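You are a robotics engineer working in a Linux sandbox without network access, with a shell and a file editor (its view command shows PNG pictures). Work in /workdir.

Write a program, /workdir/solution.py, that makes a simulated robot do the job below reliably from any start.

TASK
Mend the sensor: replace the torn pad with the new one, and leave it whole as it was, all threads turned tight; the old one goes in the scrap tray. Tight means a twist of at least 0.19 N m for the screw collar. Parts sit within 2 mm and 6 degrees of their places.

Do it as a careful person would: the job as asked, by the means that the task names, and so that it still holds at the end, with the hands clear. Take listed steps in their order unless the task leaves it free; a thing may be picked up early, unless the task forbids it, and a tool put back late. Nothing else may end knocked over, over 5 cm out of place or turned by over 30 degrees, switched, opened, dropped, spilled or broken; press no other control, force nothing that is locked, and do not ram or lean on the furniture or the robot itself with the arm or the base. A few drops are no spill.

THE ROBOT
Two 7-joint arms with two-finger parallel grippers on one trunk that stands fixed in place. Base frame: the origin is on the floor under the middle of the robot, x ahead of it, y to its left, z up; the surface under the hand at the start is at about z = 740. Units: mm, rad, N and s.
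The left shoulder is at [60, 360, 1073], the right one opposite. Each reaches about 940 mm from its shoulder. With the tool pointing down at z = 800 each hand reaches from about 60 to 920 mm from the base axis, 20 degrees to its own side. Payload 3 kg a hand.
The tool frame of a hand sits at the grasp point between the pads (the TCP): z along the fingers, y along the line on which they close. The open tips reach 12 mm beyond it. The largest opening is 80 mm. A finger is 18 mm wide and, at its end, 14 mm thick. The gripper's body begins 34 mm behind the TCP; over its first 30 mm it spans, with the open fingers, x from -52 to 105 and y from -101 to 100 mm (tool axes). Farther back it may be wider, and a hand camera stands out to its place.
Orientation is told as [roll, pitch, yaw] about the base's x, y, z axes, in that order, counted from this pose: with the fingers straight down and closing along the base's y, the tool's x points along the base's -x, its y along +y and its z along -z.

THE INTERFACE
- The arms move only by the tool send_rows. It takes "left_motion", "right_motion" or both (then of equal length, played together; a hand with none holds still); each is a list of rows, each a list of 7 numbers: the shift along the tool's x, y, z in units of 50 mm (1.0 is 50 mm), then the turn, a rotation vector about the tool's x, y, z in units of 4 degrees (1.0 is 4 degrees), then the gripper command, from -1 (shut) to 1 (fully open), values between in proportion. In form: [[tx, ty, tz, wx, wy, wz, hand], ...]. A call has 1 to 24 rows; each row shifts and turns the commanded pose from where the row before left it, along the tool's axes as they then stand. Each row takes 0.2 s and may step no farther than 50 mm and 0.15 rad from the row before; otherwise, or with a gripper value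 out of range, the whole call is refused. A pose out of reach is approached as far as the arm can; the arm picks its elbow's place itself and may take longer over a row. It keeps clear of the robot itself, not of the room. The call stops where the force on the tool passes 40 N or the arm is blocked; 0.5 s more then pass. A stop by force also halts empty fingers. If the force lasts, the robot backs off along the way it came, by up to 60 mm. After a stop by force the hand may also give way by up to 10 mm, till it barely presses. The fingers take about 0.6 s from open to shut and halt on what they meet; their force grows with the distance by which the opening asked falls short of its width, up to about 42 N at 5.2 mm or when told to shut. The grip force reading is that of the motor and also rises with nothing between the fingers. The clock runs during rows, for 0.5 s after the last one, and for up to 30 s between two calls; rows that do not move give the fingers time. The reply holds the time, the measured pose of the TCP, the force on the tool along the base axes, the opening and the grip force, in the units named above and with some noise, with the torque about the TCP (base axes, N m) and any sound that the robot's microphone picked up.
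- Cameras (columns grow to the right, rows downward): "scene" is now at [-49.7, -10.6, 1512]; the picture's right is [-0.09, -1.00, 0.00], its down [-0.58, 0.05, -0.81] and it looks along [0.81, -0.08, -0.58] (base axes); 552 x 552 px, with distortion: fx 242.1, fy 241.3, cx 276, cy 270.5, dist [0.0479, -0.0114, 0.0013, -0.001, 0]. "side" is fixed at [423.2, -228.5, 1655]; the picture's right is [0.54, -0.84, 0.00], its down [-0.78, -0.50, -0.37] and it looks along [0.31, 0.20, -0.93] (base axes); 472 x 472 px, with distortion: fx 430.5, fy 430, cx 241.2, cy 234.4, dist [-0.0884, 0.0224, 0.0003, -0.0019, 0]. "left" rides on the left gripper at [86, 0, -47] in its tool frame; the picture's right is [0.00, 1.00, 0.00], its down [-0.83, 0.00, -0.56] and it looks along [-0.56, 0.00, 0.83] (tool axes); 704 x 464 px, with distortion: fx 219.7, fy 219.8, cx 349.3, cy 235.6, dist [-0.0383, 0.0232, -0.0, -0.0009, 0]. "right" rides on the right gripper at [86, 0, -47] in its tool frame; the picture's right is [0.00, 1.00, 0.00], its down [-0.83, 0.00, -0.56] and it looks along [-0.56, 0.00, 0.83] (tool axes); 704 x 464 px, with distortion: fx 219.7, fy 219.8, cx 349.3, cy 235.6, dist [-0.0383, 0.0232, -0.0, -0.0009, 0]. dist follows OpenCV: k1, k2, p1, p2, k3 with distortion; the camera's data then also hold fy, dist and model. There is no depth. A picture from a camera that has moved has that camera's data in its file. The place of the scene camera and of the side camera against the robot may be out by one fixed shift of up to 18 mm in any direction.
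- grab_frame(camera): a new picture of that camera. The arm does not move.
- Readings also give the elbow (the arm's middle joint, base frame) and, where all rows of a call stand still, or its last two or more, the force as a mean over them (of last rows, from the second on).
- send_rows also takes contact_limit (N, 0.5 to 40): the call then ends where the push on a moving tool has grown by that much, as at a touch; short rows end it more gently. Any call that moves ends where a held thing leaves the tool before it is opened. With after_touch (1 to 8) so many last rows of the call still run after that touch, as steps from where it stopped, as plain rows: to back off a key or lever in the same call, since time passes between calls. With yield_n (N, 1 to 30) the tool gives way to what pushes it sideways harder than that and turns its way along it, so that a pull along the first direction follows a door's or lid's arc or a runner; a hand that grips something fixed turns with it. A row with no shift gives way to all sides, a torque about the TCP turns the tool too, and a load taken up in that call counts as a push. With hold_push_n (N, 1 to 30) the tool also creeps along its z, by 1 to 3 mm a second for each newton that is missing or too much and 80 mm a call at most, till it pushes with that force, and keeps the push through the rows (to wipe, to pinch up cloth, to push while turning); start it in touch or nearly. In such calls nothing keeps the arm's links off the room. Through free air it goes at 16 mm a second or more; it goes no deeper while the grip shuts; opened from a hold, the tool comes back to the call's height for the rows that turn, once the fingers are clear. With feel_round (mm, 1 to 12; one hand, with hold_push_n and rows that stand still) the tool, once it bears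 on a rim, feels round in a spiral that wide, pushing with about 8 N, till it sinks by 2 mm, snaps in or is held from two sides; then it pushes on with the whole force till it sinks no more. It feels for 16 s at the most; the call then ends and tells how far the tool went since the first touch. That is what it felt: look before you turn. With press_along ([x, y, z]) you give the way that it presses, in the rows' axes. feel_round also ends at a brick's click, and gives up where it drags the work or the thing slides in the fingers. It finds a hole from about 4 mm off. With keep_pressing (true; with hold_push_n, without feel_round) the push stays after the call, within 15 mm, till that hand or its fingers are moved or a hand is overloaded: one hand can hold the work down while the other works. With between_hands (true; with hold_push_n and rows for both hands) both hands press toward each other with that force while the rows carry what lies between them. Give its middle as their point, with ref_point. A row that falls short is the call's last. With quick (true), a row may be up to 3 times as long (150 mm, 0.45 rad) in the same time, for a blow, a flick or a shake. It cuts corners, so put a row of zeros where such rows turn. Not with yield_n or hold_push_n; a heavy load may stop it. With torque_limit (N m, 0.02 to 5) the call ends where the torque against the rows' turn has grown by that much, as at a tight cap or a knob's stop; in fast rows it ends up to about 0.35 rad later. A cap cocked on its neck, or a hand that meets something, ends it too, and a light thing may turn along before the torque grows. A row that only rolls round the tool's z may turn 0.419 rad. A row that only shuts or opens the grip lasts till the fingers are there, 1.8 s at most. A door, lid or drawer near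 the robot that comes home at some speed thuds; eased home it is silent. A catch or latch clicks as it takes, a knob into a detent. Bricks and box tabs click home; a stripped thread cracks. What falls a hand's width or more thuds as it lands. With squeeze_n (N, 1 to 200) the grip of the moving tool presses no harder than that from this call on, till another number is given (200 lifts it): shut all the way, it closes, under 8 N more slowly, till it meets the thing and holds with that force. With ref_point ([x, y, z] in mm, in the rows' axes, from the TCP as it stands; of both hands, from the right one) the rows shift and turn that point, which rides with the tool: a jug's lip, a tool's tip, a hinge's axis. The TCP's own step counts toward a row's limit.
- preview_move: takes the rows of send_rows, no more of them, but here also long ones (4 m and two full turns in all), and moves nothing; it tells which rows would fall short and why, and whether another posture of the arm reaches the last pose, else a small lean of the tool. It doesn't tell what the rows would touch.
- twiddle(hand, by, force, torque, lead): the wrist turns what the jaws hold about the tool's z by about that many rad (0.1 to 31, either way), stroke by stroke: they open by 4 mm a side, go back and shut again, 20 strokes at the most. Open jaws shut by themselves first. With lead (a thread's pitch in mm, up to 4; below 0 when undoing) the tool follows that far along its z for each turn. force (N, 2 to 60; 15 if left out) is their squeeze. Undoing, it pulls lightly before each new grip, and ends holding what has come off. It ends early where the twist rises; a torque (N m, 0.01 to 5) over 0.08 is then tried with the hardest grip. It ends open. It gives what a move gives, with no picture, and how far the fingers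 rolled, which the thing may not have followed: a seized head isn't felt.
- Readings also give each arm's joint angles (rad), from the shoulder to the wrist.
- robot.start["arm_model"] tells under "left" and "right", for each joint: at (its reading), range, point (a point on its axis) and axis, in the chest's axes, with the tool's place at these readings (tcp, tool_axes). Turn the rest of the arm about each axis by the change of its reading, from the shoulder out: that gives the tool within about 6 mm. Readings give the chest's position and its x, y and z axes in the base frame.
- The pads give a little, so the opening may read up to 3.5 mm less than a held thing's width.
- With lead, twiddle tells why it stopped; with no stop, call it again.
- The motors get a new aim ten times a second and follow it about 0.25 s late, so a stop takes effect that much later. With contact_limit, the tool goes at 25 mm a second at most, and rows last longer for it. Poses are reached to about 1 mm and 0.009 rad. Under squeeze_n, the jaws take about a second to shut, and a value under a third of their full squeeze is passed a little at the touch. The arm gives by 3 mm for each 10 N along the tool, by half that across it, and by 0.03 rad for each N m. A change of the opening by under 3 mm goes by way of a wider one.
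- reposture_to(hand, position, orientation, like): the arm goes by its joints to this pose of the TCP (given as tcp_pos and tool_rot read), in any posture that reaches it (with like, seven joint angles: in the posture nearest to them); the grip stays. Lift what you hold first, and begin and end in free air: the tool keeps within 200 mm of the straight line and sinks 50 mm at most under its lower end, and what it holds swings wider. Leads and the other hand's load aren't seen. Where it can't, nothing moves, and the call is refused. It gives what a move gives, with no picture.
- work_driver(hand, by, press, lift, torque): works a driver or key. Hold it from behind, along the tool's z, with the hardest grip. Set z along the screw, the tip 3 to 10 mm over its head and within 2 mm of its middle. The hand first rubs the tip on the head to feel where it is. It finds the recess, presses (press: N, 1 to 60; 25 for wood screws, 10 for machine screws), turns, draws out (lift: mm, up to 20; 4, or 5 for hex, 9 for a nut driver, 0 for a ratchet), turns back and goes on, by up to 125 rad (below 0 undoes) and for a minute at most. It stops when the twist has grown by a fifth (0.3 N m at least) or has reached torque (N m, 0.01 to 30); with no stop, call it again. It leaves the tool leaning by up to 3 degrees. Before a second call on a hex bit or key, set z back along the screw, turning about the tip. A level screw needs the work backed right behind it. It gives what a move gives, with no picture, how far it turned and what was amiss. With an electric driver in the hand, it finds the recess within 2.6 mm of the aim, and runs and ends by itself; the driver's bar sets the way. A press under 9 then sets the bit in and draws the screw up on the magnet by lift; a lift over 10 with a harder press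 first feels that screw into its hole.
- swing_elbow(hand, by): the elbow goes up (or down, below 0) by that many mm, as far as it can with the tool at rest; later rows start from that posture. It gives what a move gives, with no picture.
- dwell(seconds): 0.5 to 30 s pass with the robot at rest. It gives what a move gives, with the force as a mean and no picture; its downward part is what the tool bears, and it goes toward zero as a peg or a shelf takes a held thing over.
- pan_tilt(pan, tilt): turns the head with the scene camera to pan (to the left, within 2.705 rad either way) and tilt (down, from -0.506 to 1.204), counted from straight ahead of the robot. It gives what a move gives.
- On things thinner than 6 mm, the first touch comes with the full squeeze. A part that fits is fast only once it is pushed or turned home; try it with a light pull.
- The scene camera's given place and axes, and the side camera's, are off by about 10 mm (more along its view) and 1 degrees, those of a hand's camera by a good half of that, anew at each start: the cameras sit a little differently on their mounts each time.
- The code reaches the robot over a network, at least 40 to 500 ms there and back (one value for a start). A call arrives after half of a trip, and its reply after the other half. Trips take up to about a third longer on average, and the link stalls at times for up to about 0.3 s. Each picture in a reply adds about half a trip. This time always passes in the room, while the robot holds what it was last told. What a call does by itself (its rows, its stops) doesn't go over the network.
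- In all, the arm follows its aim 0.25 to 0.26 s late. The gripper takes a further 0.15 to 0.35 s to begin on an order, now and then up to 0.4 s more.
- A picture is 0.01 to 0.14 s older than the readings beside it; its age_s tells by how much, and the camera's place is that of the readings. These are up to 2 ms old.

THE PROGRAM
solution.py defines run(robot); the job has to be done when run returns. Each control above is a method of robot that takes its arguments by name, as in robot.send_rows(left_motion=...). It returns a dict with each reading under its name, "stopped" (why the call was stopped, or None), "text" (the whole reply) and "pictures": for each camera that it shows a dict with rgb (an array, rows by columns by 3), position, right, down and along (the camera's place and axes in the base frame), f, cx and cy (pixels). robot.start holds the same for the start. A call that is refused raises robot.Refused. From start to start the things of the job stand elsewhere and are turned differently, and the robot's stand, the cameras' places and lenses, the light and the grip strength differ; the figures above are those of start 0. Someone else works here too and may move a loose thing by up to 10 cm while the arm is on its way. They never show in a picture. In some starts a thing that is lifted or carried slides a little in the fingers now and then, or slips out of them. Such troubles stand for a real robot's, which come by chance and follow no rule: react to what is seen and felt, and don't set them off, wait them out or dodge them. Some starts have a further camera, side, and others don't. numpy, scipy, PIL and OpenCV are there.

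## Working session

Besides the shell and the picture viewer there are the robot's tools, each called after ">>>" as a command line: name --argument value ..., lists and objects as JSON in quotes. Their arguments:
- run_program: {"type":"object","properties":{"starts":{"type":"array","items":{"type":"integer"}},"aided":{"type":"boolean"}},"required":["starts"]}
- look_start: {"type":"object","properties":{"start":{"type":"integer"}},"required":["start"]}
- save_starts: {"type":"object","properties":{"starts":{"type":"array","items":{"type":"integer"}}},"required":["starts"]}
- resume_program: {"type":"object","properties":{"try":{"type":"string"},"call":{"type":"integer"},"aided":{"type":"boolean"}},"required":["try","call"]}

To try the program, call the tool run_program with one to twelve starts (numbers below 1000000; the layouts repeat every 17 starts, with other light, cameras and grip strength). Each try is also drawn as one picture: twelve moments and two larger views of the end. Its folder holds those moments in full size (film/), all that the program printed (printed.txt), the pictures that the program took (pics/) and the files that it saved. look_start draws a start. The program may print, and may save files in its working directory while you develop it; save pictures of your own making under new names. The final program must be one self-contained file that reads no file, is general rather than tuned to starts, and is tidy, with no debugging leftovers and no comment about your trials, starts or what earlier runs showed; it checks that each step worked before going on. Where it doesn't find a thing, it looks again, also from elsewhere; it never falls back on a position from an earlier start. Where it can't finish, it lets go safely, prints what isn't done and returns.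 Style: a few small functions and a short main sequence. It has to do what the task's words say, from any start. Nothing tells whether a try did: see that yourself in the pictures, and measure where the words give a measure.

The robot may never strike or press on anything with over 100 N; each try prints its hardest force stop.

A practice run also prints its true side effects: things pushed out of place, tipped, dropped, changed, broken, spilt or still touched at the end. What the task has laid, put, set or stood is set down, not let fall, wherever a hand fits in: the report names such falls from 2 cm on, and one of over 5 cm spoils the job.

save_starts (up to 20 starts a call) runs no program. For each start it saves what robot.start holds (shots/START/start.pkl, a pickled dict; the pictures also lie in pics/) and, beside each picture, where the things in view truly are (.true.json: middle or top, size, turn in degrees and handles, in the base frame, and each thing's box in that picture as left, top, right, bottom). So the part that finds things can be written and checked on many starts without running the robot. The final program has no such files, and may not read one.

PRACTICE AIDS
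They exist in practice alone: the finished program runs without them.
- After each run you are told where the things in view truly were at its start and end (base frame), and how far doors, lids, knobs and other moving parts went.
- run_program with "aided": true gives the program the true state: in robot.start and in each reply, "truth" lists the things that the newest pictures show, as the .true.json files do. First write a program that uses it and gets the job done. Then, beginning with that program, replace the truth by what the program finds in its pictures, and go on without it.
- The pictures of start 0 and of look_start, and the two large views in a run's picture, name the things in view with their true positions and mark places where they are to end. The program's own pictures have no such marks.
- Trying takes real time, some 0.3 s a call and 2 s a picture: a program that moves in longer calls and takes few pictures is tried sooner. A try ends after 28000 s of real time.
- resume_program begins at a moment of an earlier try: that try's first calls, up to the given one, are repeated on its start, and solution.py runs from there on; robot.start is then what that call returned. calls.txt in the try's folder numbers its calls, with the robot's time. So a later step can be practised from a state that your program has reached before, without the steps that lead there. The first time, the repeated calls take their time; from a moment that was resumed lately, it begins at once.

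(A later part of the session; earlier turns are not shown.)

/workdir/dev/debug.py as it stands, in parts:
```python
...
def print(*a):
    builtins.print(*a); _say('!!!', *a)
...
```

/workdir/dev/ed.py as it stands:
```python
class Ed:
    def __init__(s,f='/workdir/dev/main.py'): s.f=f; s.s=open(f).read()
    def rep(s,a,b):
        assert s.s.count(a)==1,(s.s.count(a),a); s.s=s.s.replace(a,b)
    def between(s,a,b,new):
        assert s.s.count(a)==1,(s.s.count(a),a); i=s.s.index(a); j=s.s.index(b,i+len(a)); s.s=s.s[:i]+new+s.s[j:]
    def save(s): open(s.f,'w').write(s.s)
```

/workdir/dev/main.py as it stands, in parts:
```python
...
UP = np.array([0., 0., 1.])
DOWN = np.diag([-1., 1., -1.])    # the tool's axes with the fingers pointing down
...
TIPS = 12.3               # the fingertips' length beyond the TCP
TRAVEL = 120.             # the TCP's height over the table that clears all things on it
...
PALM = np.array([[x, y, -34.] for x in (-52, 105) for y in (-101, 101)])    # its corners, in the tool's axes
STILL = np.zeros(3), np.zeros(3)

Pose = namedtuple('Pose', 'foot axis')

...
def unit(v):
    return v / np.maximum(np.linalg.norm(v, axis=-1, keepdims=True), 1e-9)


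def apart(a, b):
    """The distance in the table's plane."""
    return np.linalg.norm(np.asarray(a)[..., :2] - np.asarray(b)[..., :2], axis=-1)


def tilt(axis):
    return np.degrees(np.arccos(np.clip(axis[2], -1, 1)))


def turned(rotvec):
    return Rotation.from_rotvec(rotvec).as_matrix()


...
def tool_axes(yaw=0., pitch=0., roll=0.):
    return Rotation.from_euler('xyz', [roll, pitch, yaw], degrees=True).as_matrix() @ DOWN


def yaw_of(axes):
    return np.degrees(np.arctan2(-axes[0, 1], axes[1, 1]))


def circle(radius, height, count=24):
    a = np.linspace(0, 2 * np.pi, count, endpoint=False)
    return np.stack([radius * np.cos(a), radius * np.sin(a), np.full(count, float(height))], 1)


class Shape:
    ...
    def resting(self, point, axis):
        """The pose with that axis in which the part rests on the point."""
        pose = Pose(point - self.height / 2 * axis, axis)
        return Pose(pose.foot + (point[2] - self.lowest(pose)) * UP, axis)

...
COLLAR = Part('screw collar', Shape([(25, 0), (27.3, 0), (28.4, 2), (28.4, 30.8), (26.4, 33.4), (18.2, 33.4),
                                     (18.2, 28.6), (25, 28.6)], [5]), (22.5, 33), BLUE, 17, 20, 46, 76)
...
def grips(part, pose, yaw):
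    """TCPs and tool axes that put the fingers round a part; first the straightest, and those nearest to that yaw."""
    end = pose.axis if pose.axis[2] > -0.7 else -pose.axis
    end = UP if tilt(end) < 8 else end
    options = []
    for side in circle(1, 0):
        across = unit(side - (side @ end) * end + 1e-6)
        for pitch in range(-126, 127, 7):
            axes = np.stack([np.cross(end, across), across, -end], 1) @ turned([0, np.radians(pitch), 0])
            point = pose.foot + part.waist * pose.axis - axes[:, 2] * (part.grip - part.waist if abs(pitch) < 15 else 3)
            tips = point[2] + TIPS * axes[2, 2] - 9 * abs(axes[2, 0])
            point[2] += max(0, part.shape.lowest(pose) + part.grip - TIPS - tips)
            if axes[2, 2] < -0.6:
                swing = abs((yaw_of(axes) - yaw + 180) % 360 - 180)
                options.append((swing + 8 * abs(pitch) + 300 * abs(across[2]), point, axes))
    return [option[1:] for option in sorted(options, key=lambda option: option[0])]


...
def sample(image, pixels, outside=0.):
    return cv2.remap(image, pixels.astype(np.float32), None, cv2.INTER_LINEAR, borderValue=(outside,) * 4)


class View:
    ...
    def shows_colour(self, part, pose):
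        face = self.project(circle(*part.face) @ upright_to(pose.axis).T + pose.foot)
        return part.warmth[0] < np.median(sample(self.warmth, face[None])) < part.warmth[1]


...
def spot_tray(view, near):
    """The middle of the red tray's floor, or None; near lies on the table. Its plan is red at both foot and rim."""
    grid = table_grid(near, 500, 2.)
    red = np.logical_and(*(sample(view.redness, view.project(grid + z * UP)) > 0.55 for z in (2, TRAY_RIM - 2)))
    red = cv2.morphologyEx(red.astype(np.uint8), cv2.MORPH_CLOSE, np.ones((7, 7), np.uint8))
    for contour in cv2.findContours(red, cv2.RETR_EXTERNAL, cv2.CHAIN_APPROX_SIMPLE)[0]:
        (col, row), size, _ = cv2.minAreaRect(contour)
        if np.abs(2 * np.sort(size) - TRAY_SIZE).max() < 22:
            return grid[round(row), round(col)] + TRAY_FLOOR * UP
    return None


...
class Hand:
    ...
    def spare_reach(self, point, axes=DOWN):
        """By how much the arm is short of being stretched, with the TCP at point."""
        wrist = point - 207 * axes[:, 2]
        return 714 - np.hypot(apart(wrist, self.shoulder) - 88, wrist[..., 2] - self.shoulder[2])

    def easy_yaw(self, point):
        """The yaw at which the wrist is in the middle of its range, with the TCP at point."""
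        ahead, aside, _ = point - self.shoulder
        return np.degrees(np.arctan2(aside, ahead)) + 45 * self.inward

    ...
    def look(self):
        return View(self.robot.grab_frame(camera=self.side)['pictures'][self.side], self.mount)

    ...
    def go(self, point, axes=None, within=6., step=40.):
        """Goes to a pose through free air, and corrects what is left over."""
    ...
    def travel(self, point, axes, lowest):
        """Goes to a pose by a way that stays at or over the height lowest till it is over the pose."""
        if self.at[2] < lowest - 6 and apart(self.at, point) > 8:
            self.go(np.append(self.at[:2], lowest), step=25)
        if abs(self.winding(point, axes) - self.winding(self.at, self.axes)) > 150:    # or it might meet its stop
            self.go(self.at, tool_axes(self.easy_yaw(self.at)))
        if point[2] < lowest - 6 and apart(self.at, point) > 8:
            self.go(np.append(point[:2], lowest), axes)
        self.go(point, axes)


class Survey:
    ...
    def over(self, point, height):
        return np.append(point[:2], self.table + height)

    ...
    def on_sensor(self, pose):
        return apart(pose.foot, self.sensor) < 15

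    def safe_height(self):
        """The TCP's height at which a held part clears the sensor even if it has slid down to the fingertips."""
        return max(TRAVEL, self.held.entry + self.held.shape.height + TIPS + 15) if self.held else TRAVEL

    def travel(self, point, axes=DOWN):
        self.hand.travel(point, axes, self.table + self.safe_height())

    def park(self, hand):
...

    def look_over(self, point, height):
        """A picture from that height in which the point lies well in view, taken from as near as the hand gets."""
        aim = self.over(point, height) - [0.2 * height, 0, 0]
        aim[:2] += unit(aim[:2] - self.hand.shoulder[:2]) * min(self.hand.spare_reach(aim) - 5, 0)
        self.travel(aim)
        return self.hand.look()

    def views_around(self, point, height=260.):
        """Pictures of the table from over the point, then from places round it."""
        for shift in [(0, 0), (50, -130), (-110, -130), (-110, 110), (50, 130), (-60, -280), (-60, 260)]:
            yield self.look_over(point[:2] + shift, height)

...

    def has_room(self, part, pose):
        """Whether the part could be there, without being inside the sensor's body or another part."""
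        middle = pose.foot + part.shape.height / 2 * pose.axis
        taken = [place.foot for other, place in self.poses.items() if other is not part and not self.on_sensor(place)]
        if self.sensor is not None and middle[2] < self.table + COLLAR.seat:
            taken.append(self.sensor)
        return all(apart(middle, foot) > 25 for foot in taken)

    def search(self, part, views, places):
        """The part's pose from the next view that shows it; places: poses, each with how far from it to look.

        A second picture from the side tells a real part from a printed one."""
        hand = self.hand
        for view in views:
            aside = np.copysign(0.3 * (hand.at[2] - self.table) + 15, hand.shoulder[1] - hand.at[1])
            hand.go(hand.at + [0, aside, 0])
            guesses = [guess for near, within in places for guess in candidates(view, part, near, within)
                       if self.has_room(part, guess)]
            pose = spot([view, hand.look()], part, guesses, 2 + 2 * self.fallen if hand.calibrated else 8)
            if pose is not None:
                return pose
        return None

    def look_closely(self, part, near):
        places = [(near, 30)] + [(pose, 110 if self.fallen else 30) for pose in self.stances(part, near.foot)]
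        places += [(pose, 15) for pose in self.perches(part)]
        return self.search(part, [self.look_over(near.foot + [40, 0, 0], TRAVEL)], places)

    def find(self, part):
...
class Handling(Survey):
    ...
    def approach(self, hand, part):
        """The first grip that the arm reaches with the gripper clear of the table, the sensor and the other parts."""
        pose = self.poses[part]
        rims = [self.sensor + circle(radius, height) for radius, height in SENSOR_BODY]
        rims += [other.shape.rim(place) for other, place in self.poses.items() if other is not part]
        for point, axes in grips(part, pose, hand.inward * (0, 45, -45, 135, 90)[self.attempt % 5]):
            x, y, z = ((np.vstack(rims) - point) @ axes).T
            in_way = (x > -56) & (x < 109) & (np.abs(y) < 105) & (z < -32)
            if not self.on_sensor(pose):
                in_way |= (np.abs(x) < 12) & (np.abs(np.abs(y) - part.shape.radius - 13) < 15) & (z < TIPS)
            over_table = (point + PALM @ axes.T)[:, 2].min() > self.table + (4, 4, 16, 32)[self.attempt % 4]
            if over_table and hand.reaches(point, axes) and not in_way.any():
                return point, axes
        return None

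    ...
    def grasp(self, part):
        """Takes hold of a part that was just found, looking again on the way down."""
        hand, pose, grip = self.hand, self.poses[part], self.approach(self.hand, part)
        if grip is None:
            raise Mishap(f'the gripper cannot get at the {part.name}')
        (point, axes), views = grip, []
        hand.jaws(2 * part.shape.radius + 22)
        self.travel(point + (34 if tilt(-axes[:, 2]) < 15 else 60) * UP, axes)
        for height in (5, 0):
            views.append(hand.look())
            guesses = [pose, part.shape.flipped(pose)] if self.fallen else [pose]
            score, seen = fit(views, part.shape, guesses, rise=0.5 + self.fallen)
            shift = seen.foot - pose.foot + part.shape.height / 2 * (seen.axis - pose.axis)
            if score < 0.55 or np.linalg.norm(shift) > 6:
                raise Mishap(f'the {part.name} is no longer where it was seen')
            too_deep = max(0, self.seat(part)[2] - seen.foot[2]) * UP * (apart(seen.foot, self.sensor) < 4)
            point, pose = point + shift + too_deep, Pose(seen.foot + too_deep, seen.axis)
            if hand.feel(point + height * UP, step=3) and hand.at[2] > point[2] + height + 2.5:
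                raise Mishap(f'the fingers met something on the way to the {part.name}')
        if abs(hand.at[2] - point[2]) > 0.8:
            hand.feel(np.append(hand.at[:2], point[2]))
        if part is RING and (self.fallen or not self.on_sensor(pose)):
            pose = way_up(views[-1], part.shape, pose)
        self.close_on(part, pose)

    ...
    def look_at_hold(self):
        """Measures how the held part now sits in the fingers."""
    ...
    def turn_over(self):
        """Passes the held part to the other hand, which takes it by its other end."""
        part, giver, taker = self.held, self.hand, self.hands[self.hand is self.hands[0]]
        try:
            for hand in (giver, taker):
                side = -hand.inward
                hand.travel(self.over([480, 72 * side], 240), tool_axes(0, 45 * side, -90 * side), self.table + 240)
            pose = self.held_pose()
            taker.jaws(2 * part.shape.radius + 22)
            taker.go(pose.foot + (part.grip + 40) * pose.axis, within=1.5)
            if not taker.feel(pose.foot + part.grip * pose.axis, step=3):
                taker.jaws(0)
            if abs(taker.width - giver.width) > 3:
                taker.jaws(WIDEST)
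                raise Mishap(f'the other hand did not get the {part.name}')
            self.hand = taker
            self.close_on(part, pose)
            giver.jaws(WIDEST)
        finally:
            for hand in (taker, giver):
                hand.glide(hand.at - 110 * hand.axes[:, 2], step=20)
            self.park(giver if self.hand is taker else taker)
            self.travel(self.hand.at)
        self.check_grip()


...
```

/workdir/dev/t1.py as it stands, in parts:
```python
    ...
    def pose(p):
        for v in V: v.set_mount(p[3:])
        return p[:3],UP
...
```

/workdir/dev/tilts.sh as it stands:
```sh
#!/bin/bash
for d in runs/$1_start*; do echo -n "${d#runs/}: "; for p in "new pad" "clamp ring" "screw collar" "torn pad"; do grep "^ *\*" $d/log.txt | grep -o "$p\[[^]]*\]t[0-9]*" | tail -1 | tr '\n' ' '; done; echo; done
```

```bash
cd /workdir; cp dev/main.py dev/main_044.py; cat > /tmp/e14.py <<'E'
import sys; sys.path.insert(0,'/workdir/dev')
from ed import Ed
e=Ed()
e.rep("STILL = np.zeros(3), np.zeros(3)\n","STILL = np.zeros(3), np.zeros(3)\nRED = 0.55                # log(red / green) is over this on the scrap tray alone\n")
e.rep("+ z * UP)) > 0.55 for z in","+ z * UP)) > RED for z in")
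e.rep('''        return part.warmth[0] < np.median(sample(self.warmth, face[None])) < part.warmth[1]
''','''        warmth, redness = (np.median(sample(tint, face[None])) for tint in (self.warmth, self.redness))
        return part.warmth[0] < warmth < part.warmth[1] and redness < RED
''')
e.between("    def has_room(self, part, pose):","    def search(",'''    def possible(self, part, pose):
        """Whether a part could be there: at this workplace, and not inside the sensor's body or another part."""
        if self.sensor is None:
            return True
        middle = pose.foot + part.shape.height / 2 * pose.axis
        taken = [place.foot for other, place in self.poses.items() if other is not part and not self.on_sensor(place)]
        taken += [self.sensor] * int(middle[2] < self.table + COLLAR.seat)
        return apart(middle, self.sensor) < 550 and all(apart(middle, foot) > 25 for foot in taken)

''')
e.rep("self.has_room(part, guess)","self.possible(part, guess)")
e.between("    end = UP if tilt(end) < 8 else end\n","    return [option[1:]",'''    end = UP if tilt(end) < 8 else end
    level = unit(np.cross(UP, end) + [1e-6, 0, 0])
    options = []
    for across in circle(1, 0) @ [level, np.cross(end, level), end]:
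        for pitch in range(-126, 127, 7):
            axes = np.stack([np.cross(end, across), across, -end], 1) @ turned([0, np.radians(pitch), 0])
            point = pose.foot + part.waist * pose.axis - axes[:, 2] * (part.grip - part.waist if abs(pitch) < 15 else 3)
            tips = point[2] + TIPS * axes[2, 2] - np.abs(axes[2, :2]) @ [9, part.shape.radius + 20]
            sunk = max(0, part.shape.lowest(pose) + part.grip - TIPS - tips)
            if axes[2, 2] < -0.6 and sunk < 12:
                swing = abs((yaw_of(axes) - yaw + 180) % 360 - 180)
                options.append((swing + 8 * abs(pitch) + 300 * abs(across[2]), point + sunk * UP, axes))
''')
e.rep("            if score < 0.55 or np.linalg.norm(shift) > 6:","            if score < (0.55 if self.attempt < 2 else 0.3) or np.linalg.norm(shift) > 6:")
e.rep("grips(part, pose, hand.inward * (0, 45, -45, 135, 90)[self.attempt % 5]):","grips(part, pose, self.favoured_yaw(hand)):")
e.between("    def look_over(self, point, height):","    def views_around(",'''    def favoured_yaw(self, hand):
        return hand.inward * (0, 45, -45, 135, 90)[self.attempt % 5]

    def look_over(self, point, height, axes=DOWN):
        """A picture from that height in which the point lies well in view, taken from as near as the hand gets."""
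        self.travel(self.hand.drawn_in(self.over(point, height) + 0.2 * height * axes[:, 0], 5), axes)
        return self.hand.look()

''')
e.rep('''        return self.search(part, [self.look_over(near.foot + [40, 0, 0], TRAVEL)], places)
''','''        axes = tool_axes(self.favoured_yaw(self.hand)) if self.attempt > 1 else DOWN
        return self.search(part, [self.look_over(near.foot - 40 * axes[:, 0], TRAVEL, axes)], places)
''')
e.rep('''    def easy_yaw(self, point):''','''    def drawn_in(self, point, spare):
        """The point, drawn toward the shoulder till the arm has that much reach to spare."""
        return point + unit((point - self.shoulder) * [1, 1, 0]) * min(self.spare_reach(point) - spare, 0)

    def easy_yaw(self, point):''')
e.between("        if abs(self.winding(point, axes) - self.winding(self.at, self.axes)) > 150:","        if point[2] < lowest - 6","")
e.rep('''        self.hand.travel(point, axes, self.table + self.safe_height())
''','''        """Takes the working hand to a pose; a wide turn goes by a pose that is far from the arm's limits."""
        hand, lowest = self.hand, self.table + self.safe_height()
        winding = hand.winding(point, axes) - hand.winding(hand.at, hand.axes)
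        if abs(winding) > 150 or hand.axes[:, 2] @ axes[:, 2] < 0.97:
            easy = hand.drawn_in(self.over(hand.at, self.safe_height()), 100)
            hand.travel(easy, tool_axes(hand.easy_yaw(easy)), lowest)
        hand.travel(point, axes, lowest)
''')
e.rep("            self.travel(self.hand.at)\n","            self.hand.go(self.hand.at, DOWN)\n")
e.save()
E
python /tmp/e14.py; awk 'length>120{print FILENAME":"FNR": "length}' dev/main.py; python - <<'E'
import sys; sys.path.insert(0,'/workdir/dev')
import main as m, main_044 as o, numpy as np
for part in (m.RING,m.NEW_PAD,m.COLLAR):
  for ax in (m.UP,-m.UP,m.unit(np.array([.05,.02,1])),m.unit(np.array([.3,.1,1])),m.unit(np.array([1,.5,.4])),m.unit(np.array([1,.5,0])),m.unit(np.array([-1,.5,-.3]))):
    p=part.shape.resting(np.array([600.,0,740]),ax)
    a=m.grips(part,p,0); b=o.grips(part,p,0)
    f=lambda g:(np.round(g[0],1).tolist(),np.round(m.Rotation.from_matrix(g[1]@m.DOWN.T).as_euler('xyz',degrees=True)).tolist())
    print(part.name[:5],round(m.tilt(ax)),len(a),len(b),f(a[0]),f(b[0]))
E
```

```text
clamp 0 360 360 ([600.0, 0.0, 753.3], [0.0, 0.0, -0.0]) ([600.0, 0.0, 753.3], [0.0, 0.0, -0.0])
clamp 180 360 360 ([600.0, 0.0, 753.3], [0.0, 0.0, -0.0]) ([600.0, 0.0, 753.3], [0.0, 0.0, -0.0])
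clamp 3 360 360 ([600.0, 0.0, 754.5], [0.0, 0.0, -0.0]) ([600.0, 0.0, 754.5], [0.0, 0.0, -0.0])
clamp 18 270 360 ([602.5, 0.8, 759.5], [-0.0, 18.0, 18.0]) ([602.5, 0.8, 759.5], [-1.0, 18.0, 15.0])
clamp 70 146 284 ([602.4, 1.2, 764.8], [-0.0, 49.0, 27.0]) ([602.4, 1.2, 764.8], [2.0, 49.0, 28.0])
clamp 90 126 312 ([602.4, 1.2, 764.5], [-0.0, 48.0, 27.0]) ([602.4, 1.2, 764.5], [0.0, 48.0, 27.0])
clamp 105 106 226 ([597.6, 1.2, 764.8], [0.0, -49.0, -27.0]) ([597.6, 1.2, 764.8], [-1.0, -49.0, -26.0])
new p 0 360 360 ([600.0, 0.0, 759.0], [0.0, 0.0, -0.0]) ([600.0, 0.0, 759.0], [0.0, 0.0, -0.0])
new p 180 360 360 ([600.0, 0.0, 769.0], [0.0, 0.0, -0.0]) ([600.0, 0.0, 769.0], [0.0, 0.0, -0.0])
new p 3 360 360 ([599.8, -0.1, 759.9], [0.0, 0.0, -0.0]) ([599.8, -0.1, 759.9], [0.0, 0.0, -0.0])
new p 18 234 360 ([601.1, 0.4, 763.4], [-0.0, 18.0, 18.0]) ([601.1, 0.4, 763.4], [-1.0, 18.0, 15.0])
new p 70 90 284 ([597.8, -1.1, 762.6], [-0.0, 49.0, 27.0]) ([597.8, -1.1, 762.6], [2.0, 49.0, 28.0])
new p 90 78 312 ([597.5, -1.2, 761.6], [-0.0, 48.0, 27.0]) ([597.5, -1.2, 761.6], [0.0, 48.0, 27.0])
new p 105 66 226 ([602.3, -1.1, 761.6], [0.0, -49.0, -27.0]) ([602.3, -1.1, 761.6], [-1.0, -49.0, -26.0])
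screw 0 360 360 ([600.0, 0.0, 760.0], [0.0, 0.0, -0.0]) ([600.0, 0.0, 760.0], [0.0, 0.0, -0.0])
screw 180 360 360 ([600.0, 0.0, 760.0], [0.0, 0.0, -0.0]) ([600.0, 0.0, 760.0], [0.0, 0.0, -0.0])
screw 3 360 360 ([600.0, 0.0, 761.4], [0.0, 0.0, -0.0]) ([600.0, 0.0, 761.4], [0.0, 0.0, -0.0])
screw 18 358 360 ([600.9, 0.3, 767.3], [-0.0, 18.0, 18.0]) ([600.9, 0.3, 767.3], [-1.0, 18.0, 15.0])
screw 70 146 284 ([602.3, 1.1, 773.7], [-0.0, 49.0, 27.0]) ([602.3, 1.1, 773.7], [2.0, 49.0, 28.0])
screw 90 82 312 ([602.3, 1.1, 770.4], [-0.0, 48.0, 27.0]) ([602.3, 1.1, 770.4], [0.0, 48.0, 27.0])
screw 105 106 226 ([597.7, 1.1, 773.0], [0.0, -49.0, -27.0]) ([597.7, 1.2, 773.0], [-1.0, -49.0, -26.0])
```

```bash
cd /workdir; sed -i 's/and sunk < 12:/and sunk < 10:/' dev/main.py; cat dev/main.py dev/debug.py dev/test_drop.py > solution.py; python -c "import solution"
```

```text
(no output)
```

>>> run_program --starts '[60,65,67,70,71,72,73,74]' --aided true

```text
start 60: the program ran to its end; ended at 1128 s after 508 calls; force stops 0; side effects: none; picture: runs/045_start60/film.png
truly, at the start (base frame, mm): new pad middle [548.0, -194.0, 755.0], turned -25.0 degrees; clamp ring middle [670.0, -100.0, 810.0], turned -90.0 degrees; screw collar middle [670.0, -100.0, 802.0], turned -90.0 degrees; torn pad middle [670.0, -100.0, 807.0], turned -90.0 degrees; scrap top [651.0, 51.0, 744.0], turned -94.0 degrees; scrap tray middle [651.0, 51.0, 754.0], turned -94.0 degrees; spares dish middle [654.0, -335.0, 747.0], turned -73.0 degrees; cradle bracket middle [430.0, -160.0, 760.0], turned 92.0 degrees; touch sensor leaflet middle [882.0, -43.0, 873.0], turned -91.0 degrees
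truly, at the end (base frame, mm): new pad middle [670.0, -100.0, 807.0], turned -96.0 degrees; clamp ring middle [670.0, -101.0, 810.0], turned -56.0 degrees; screw collar middle [670.0, -100.0, 802.0], turned -164.0 degrees; torn pad middle [652.0, 51.0, 759.0], turned -90.0 degrees; scrap top [651.0, 51.0, 744.0], turned -94.0 degrees; scrap tray middle [651.0, 51.0, 754.0], turned -94.0 degrees; touch sensor leaflet middle [903.0, -43.0, 873.0], turned -92.0 degrees; cradle bracket middle [430.0, -160.0, 760.0], turned 92.0 degrees; spares dish middle [654.0, -335.0, 747.0], turned -73.0 degrees
TEST drop new pad tilt
TEST ok new pad
TEST drop clamp ring near
Trouble: the clamp ring is not rightly between the fingers.
TEST ok clamp ring
TEST drop screw collar near
Trouble: the fingers met something on the way to the screw collar.
Trouble: the fingers met something on the way to the screw collar.
Trouble: the fingers met something on the way to the screw collar.
Trouble: the fingers met something on the way to the screw collar.
Trouble: the fingers met something on the way to the screw collar.
Trouble: the screw collar has shifted in the fingers.
TEST ok screw collar

start 65: the program ran to its end; ended at 958 s after 497 calls; force stops 0; side effects: none; picture: runs/045_start65/film.png
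truly, at the start (base frame, mm): new pad middle [673.0, -198.0, 755.0], turned -14.0 degrees; clamp ring middle [670.0, 50.0, 810.0], turned -90.0 degrees; screw collar middle [670.0, 50.0, 802.0], turned -90.0 degrees; torn pad middle [670.0, 50.0, 807.0], turned -90.0 degrees; scrap top [613.0, 233.0, 744.0], turned -116.0 degrees; scrap tray middle [613.0, 233.0, 754.0], turned -116.0 degrees; spares dish middle [552.0, -77.0, 747.0], turned -73.0 degrees; cradle bracket middle [430.0, -10.0, 760.0], turned 92.0 degrees; touch sensor leaflet middle [912.0, 70.0, 873.0], turned -87.0 degrees
truly, at the end (base frame, mm): new pad middle [670.0, 51.0, 807.0], turned 99.0 degrees; clamp ring middle [670.0, 51.0, 810.0], turned 60.0 degrees; screw collar middle [670.0, 50.0, 802.0], turned -124.0 degrees; torn pad middle [612.0, 231.0, 759.0], turned -90.0 degrees; scrap top [613.0, 233.0, 744.0], turned -116.0 degrees; spares dish middle [552.0, -77.0, 747.0], turned -73.0 degrees; scrap tray middle [613.0, 233.0, 754.0], turned -116.0 degrees; touch sensor leaflet middle [912.0, 70.0, 873.0], turned -87.0 degrees; cradle bracket middle [430.0, -10.0, 760.0], turned 92.0 degrees
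TEST drop new pad near
TEST ok new pad
TEST drop clamp ring near
Trouble: the clamp ring is no longer where it was seen.
Trouble: the clamp ring is no longer where it was seen.
TEST ok clamp ring
TEST drop screw collar near
TEST ok screw collar

start 67: the program ran to its end; ended at 899 s after 466 calls; force stops 0; side effects: none; picture: runs/045_start67/film.png
truly, at the start (base frame, mm): new pad middle [777.0, -176.0, 755.0], turned -37.0 degrees; clamp ring middle [670.0, -50.0, 810.0], turned -90.0 degrees; screw collar middle [670.0, -50.0, 802.0], turned -90.0 degrees; torn pad middle [670.0, -50.0, 807.0], turned -90.0 degrees; scrap top [721.0, 221.0, 744.0], turned -65.0 degrees; spares dish middle [561.0, -168.0, 747.0], turned -79.0 degrees; cradle bracket middle [430.0, -110.0, 760.0], turned 92.0 degrees; scrap tray middle [721.0, 221.0, 754.0], turned -65.0 degrees
truly, at the end (base frame, mm): new pad middle [670.0, -50.0, 807.0], turned -112.0 degrees; clamp ring middle [670.0, -50.0, 810.0], turned -89.0 degrees; screw collar middle [670.0, -50.0, 802.0], turned -127.0 degrees; torn pad middle [722.0, 220.0, 759.0], turned -90.0 degrees; scrap top [721.0, 221.0, 744.0], turned -65.0 degrees; spares dish middle [561.0, -168.0, 747.0], turned -79.0 degrees; cradle bracket middle [430.0, -110.0, 760.0], turned 92.0 degrees; touch sensor leaflet middle [958.0, -97.0, 873.0], turned -100.0 degrees; scrap tray middle [721.0, 221.0, 754.0], turned -65.0 degrees
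TEST drop new pad near
Trouble: the new pad is no longer where it was seen.
Trouble: the new pad is no longer where it was seen.
Trouble: the new pad is no longer where it was seen.
TEST ok new pad
TEST drop clamp ring flip
TEST ok clamp ring
TEST drop screw collar near
TEST ok screw collar

start 70: the program ran to its end; ended at 1237 s after 619 calls; force stops 0; side effects: none; picture: runs/045_start70/film.png
truly, at the start (base frame, mm): new pad middle [832.0, -226.0, 755.0], turned 126.0 degrees; clamp ring middle [770.0, -50.0, 810.0], turned -90.0 degrees; screw collar middle [770.0, -50.0, 802.0], turned -90.0 degrees; torn pad middle [770.0, -50.0, 807.0], turned -90.0 degrees; scrap top [762.0, 180.0, 744.0], turned -65.0 degrees; spares dish middle [668.0, -251.0, 747.0], turned -75.0 degrees; cradle bracket middle [530.0, -110.0, 760.0], turned 91.0 degrees; scrap tray middle [762.0, 180.0, 754.0], turned -65.0 degrees
truly, at the end (base frame, mm): new pad middle [770.0, -50.0, 807.0], turned 63.0 degrees; clamp ring middle [769.0, -50.0, 810.0], turned -96.0 degrees; screw collar middle [770.0, -50.0, 802.0], turned 107.0 degrees; torn pad middle [764.0, 179.0, 759.0], turned -90.0 degrees; scrap top [762.0, 180.0, 744.0], turned -65.0 degrees; spares dish middle [668.0, -251.0, 747.0], turned -75.0 degrees; scrap tray middle [762.0, 180.0, 754.0], turned -65.0 degrees; cradle bracket middle [530.0, -110.0, 760.0], turned 91.0 degrees; touch sensor leaflet middle [1047.0, -141.0, 873.0], turned -89.0 degrees
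Trouble: the new pad is no longer where it was seen.
TEST drop new pad near
TEST ok new pad
TEST drop clamp ring flip
TEST ok clamp ring
TEST drop screw collar near
Trouble: the screw collar is not rightly between the fingers.
TEST ok screw collar

start 71: the program ran to its end; ended at 949 s after 476 calls; force stops 0; side effects: none; picture: runs/045_start71/film.png
truly, at the start (base frame, mm): new pad middle [521.0, -44.0, 755.0], turned -67.0 degrees; clamp ring middle [670.0, -50.0, 810.0], turned -90.0 degrees; screw collar middle [670.0, -50.0, 802.0], turned -90.0 degrees; torn pad middle [670.0, -50.0, 807.0], turned -90.0 degrees; scrap top [671.0, 227.0, 744.0], turned -107.0 degrees; spares dish middle [688.0, -260.0, 747.0], turned -92.0 degrees; scrap tray middle [671.0, 227.0, 754.0], turned -107.0 degrees; cradle bracket middle [430.0, -110.0, 760.0], turned 91.0 degrees; touch sensor leaflet middle [899.0, 2.0, 873.0], turned -87.0 degrees
truly, at the end (base frame, mm): new pad middle [670.0, -50.0, 807.0], turned -117.0 degrees; clamp ring middle [670.0, -50.0, 810.0], turned 37.0 degrees; screw collar middle [670.0, -50.0, 802.0], turned 50.0 degrees; torn pad middle [673.0, 226.0, 759.0], turned -90.0 degrees; scrap top [671.0, 227.0, 744.0], turned -107.0 degrees; spares dish middle [688.0, -260.0, 747.0], turned -92.0 degrees; touch sensor leaflet middle [923.0, 5.0, 873.0], turned -85.0 degrees; cradle bracket middle [430.0, -110.0, 760.0], turned 91.0 degrees; scrap tray middle [671.0, 227.0, 754.0], turned -107.0 degrees
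TEST drop new pad tilt
TEST ok new pad
TEST drop clamp ring near
TEST ok clamp ring
TEST drop screw collar near
Trouble: the fingers met something on the way to the screw collar.
Trouble: the fingers met something on the way to the screw collar.
Trouble: the fingers met something on the way to the screw collar.
TEST ok screw collar

start 72: the program ran to its end; ended at 891 s after 471 calls; force stops 0; side effects: none; picture: runs/045_start72/film.png
truly, at the start (base frame, mm): new pad middle [558.0, 93.0, 755.0], turned -40.0 degrees; clamp ring middle [670.0, 50.0, 810.0], turned -90.0 degrees; screw collar middle [670.0, 50.0, 802.0], turned -90.0 degrees; torn pad middle [670.0, 50.0, 807.0], turned -90.0 degrees; scrap top [575.0, 292.0, 744.0], turned -124.0 degrees; scrap tray middle [575.0, 292.0, 754.0], turned -124.0 degrees; spares dish middle [704.0, -110.0, 747.0], turned -89.0 degrees; cradle bracket middle [430.0, -10.0, 760.0], turned 91.0 degrees; touch sensor leaflet middle [860.0, 172.0, 873.0], turned -92.0 degrees
truly, at the end (base frame, mm): new pad middle [670.0, 50.0, 807.0], turned 55.0 degrees; clamp ring middle [671.0, 50.0, 810.0], turned 83.0 degrees; screw collar middle [670.0, 50.0, 802.0], turned -120.0 degrees; torn pad middle [576.0, 291.0, 759.0], turned -89.0 degrees; scrap top [575.0, 292.0, 744.0], turned -124.0 degrees; spares dish middle [704.0, -110.0, 747.0], turned -89.0 degrees; touch sensor leaflet middle [860.0, 172.0, 873.0], turned -92.0 degrees; cradle bracket middle [430.0, -10.0, 760.0], turned 91.0 degrees; scrap tray middle [575.0, 292.0, 754.0], turned -124.0 degrees
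TEST drop new pad tilt
Trouble: stopped in row 7 (right hand): the held thing left the tool; the commanded pose is now the measured one.
TEST ok new pad
TEST drop clamp ring tilt
TEST ok clamp ring
TEST drop screw collar tilt
TEST ok screw collar

start 73: the program ran to its end; ended at 2323 s after 1032 calls; force stops 0; side effects: none; picture: runs/045_start73/film.png
truly, at the start (base frame, mm): new pad middle [571.0, -419.0, 755.0], turned -170.0 degrees; clamp ring middle [720.0, -150.0, 810.0], turned -90.0 degrees; screw collar middle [720.0, -150.0, 802.0], turned -90.0 degrees; torn pad middle [720.0, -150.0, 807.0], turned -90.0 degrees; scrap top [622.0, -36.0, 744.0], turned -117.0 degrees; cradle bracket middle [480.0, -210.0, 760.0], turned 91.0 degrees; scrap tray middle [622.0, -36.0, 754.0], turned -117.0 degrees; spares dish middle [669.0, -284.0, 747.0], turned -99.0 degrees
truly, at the end (base frame, mm): new pad middle [721.0, -150.0, 807.0], turned 137.0 degrees; clamp ring middle [720.0, -151.0, 810.0], turned -123.0 degrees; screw collar middle [720.0, -150.0, 802.0], turned -157.0 degrees; torn pad middle [624.0, -31.0, 759.0], turned -91.0 degrees; scrap top [623.0, -30.0, 744.0], turned -119.0 degrees; spares dish middle [670.0, -287.0, 747.0], turned -97.0 degrees; scrap tray middle [623.0, -30.0, 754.0], turned -119.0 degrees; touch sensor leaflet middle [967.0, -174.0, 873.0], turned -105.0 degrees; cradle bracket middle [480.0, -210.0, 760.0], turned 91.0 degrees
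TEST drop new pad flip
Trouble: the new pad has shifted in the fingers.
Trouble: the new pad has shifted in the fingers.
TEST drop new pad flip
Trouble: the new pad has shifted in the fingers.
Trouble: the new pad has shifted in the fingers.
TEST drop new pad near
TEST ok new pad
TEST drop clamp ring flip
Trouble: the clamp ring has shifted in the fingers.
Trouble: the clamp ring is no longer where it was seen.
Trouble: the clamp ring met something on its way down.
TEST drop clamp ring near
Trouble: the fingers met something on the way to the clamp ring.
Trouble: the fingers met something on the way to the clamp ring.
Trouble: the fingers met something on the way to the clamp ring.
Trouble: the fingers met something on the way to the clamp ring.
Trouble: the fingers met something on the way to the clamp ring.
Trouble: the fingers met something on the way to the clamp ring.
Trouble: the fingers met something on the way to the clamp ring.
TEST ok clamp ring
TEST drop screw collar near
Trouble: the fingers met something on the way to the screw collar.
Trouble: the left arm fell short of its aim.
Trouble: the screw collar has shifted in the fingers.
TEST ok screw collar

start 74: the program ran to its end; ended at 1325 s after 605 calls; force stops 0; side effects: none; picture: runs/045_start74/film.png
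truly, at the start (base frame, mm): new pad middle [791.0, -60.0, 755.0], turned -16.0 degrees; clamp ring middle [720.0, 0.0, 810.0], turned -90.0 degrees; screw collar middle [720.0, 0.0, 802.0], turned -90.0 degrees; torn pad middle [720.0, 0.0, 807.0], turned -90.0 degrees; scrap top [655.0, 165.0, 744.0], turned -104.0 degrees; spares dish middle [615.0, -193.0, 747.0], turned -70.0 degrees; scrap tray middle [655.0, 165.0, 754.0], turned -104.0 degrees; cradle bracket middle [480.0, -60.0, 760.0], turned 91.0 degrees
truly, at the end (base frame, mm): new pad middle [720.0, 0.0, 807.0], turned -100.0 degrees; clamp ring middle [720.0, 1.0, 810.0], turned 101.0 degrees; screw collar middle [720.0, 0.0, 802.0], turned 13.0 degrees; torn pad middle [657.0, 166.0, 759.0], turned -83.0 degrees; scrap top [655.0, 166.0, 744.0], turned -104.0 degrees; scrap tray middle [655.0, 166.0, 754.0], turned -104.0 degrees; spares dish middle [615.0, -193.0, 747.0], turned -70.0 degrees; touch sensor leaflet middle [975.0, 54.0, 873.0], turned -80.0 degrees; cradle bracket middle [480.0, -60.0, 760.0], turned 91.0 degrees
TEST drop new pad near
TEST ok new pad
TEST drop clamp ring near
Trouble: the clamp ring was not found.
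Trouble: the clamp ring was not found.
Trouble: the right arm fell short of its aim.
TEST ok clamp ring
TEST drop screw collar near
TEST ok screw collar
```

```bash
cd /workdir; dev/tilts.sh 045; grep -v "= fit " runs/045_start73/log.txt | grep -B4 "has shifted" | cut -c1-200 | head -40; grep -v "= fit " runs/045_start74/log.txt | grep -B5 "fell short" | cut -c1-280
```

```text
045_start60: new pad[670, -100, 807]t0 clamp ring[670, -101, 810]t0 screw collar[670, -100, 802]t0 torn pad[652, 51, 759]t0 
045_start65: new pad[670, 51, 807]t0 clamp ring[670, 51, 810]t0 screw collar[670, 50, 802]t0 torn pad[612, 231, 759]t0 
045_start67: new pad[670, -50, 807]t0 clamp ring[670, -50, 810]t0 screw collar[670, -50, 802]t0 torn pad[722, 220, 759]t0 
045_start70: new pad[770, -50, 807]t0 clamp ring[769, -50, 810]t0 screw collar[770, -50, 802]t0 torn pad[764, 179, 759]t0 
045_start71: new pad[670, -50, 807]t0 clamp ring[670, -50, 810]t0 screw collar[670, -50, 802]t0 torn pad[673, 226, 759]t0 
045_start72: new pad[670, 50, 807]t0 clamp ring[671, 50, 810]t0 screw collar[670, 50, 802]t0 torn pad[576, 291, 759]t0 
045_start73: new pad[721, -150, 807]t0 clamp ring[720, -151, 810]t0 screw collar[720, -150, 802]t0 torn pad[624, -31, 759]t0 
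045_start74: new pad[720, 0, 807]t0 clamp ring[720, 1, 810]t0 screw collar[720, 0, 802]t0 torn pad[657, 166, 759]t0 
        * new pad[482, 44, 979]t180
169 270s set_down>bring_over>go L[487.6, 54.9, 861.9] r[-1.4, -0.2, -0.2] F[0.0, -0.0, -1.0] T0.02 w37.0 
        * new pad[489, 55, 859]t178
170 PIC set_down>bring_over>look_at_hold>look
!!! Trouble: the new pad has shifted in the fingers.
--
        * new pad[481, 55, 976]t1
209 370s pick>set_down>bring_over>go L[489.1, 54.3, 861.5] r[-1.4, 0.0, -0.4] F[-0.0, 0.0, 0.0] T-0.01 w36.8 
        * new pad[487, 54, 859]t1
210 PIC pick>set_down>bring_over>look_at_hold>look
!!! Trouble: the new pad has shifted in the fingers.
--
        * new pad[479, 44, 976]t180
248 477s set_down>bring_over>go L[474.7, -97.5, 859.5] r[-1.8, -0.1, -0.2] F[0.0, 0.0, 0.0] T0.04 w36.7 
        * new pad[474, -98, 856]t178
249 PIC set_down>bring_over>look_at_hold>look
!!! Trouble: the new pad has shifted in the fingers.
--
        * new pad[480, 55, 976]t0
288 578s pick>set_down>bring_over>go L[491.7, 53.8, 859.9] r[-1.6, 0.0, 0.0] F[0.0, -0.0, 1.0] T0.01 w36.7 
        * new pad[490, 54, 858]t1
289 PIC pick>set_down>bring_over>look_at_hold>look
!!! Trouble: the new pad has shifted in the fingers.
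--
        * clamp ring[482, 53, 970]t180
465 994s set_down>bring_over>go L[492.6, 52.2, 862.2] r[-0.2, -0.2, -0.1] F[0.0, 0.0, -1.0] T0.03 w44.1 
        * clamp ring[491, 52, 854]t180
466 PIC set_down>bring_over>look_at_hold>look
!!! Trouble: the clamp ring has shifted in the fingers.
--
        * screw collar[479, 44, 980]t1
918 2060s put_on>pick>set_down>bring_over>go L[489.7, 54.1, 876.6] r[0.9, 0.6, -0.1] F[-0.0, -0.0, 0.0] T0.02 w57.1 
        * screw collar[491, 54, 874]t1
919 PIC put_on>pick>set_down>bring_over>look_at_hold>look
!!! Trouble: the screw collar has shifted in the fingers.
389 854s put_on>pick>set_down>bring_over>go R[509.5, 168.8, 861.8] r[5.9, 39.0, 15.4] F[-0.0, 1.0, -1.0] T-0.04 w44.2 >> right hand out of reach, approached as far as the arm can: row 11 (row 11: the arm is stretched; short by 15.0 mm and 0.105 rad)
        * clamp ring[508, 169, 860]t77
390 855s put_on>pick>set_down>bring_over>go R[509.6, 169.3, 861.9] r[5.7, 39.1, 14.9] F[0.0, 0.0, -0.0] T-0.03 w44.2 >> right hand out of reach, approached as far as the arm can: row 1 (row 1: the arm is stretched; short by 15.0 mm and 0.105 rad)
391 856s put_on>pick>set_down>bring_over>go R[508.2, 170.7, 861.7] r[5.1, 39.2, 14.0] F[-1.0, 0.0, -1.0] T0.0 w44.2 >> right hand out of reach, approached as far as the arm can: row 1 (row 1: the arm is stretched; short by 14.0 mm and 0.105 rad)
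        * clamp ring[506, 170, 860]t76
!!! Trouble: the right arm fell short of its aim.
```

```bash
cd /workdir; python - <<'E'
import sys; sys.path.insert(0,'/workdir/dev')
from ed import Ed
e=Ed()
e.rep('''        self.travel(self.over(point, self.safe_height()), axes)
        self.look_at_hold()
''','''        self.travel(self.over(point, self.safe_height()), axes)
        if self.hand.calibrated:
            self.look_at_hold()
''')
e.save()
E
awk 'length>120{print FILENAME":"FNR": "length}' dev/main.py; python -m pyflakes dev/main.py 2>/dev/null; cp dev/main.py solution.py; cp dev/main.py dev/main_046.py; python -c "import solution"; wc -l solution.py
```

```text
1005 solution.py
```

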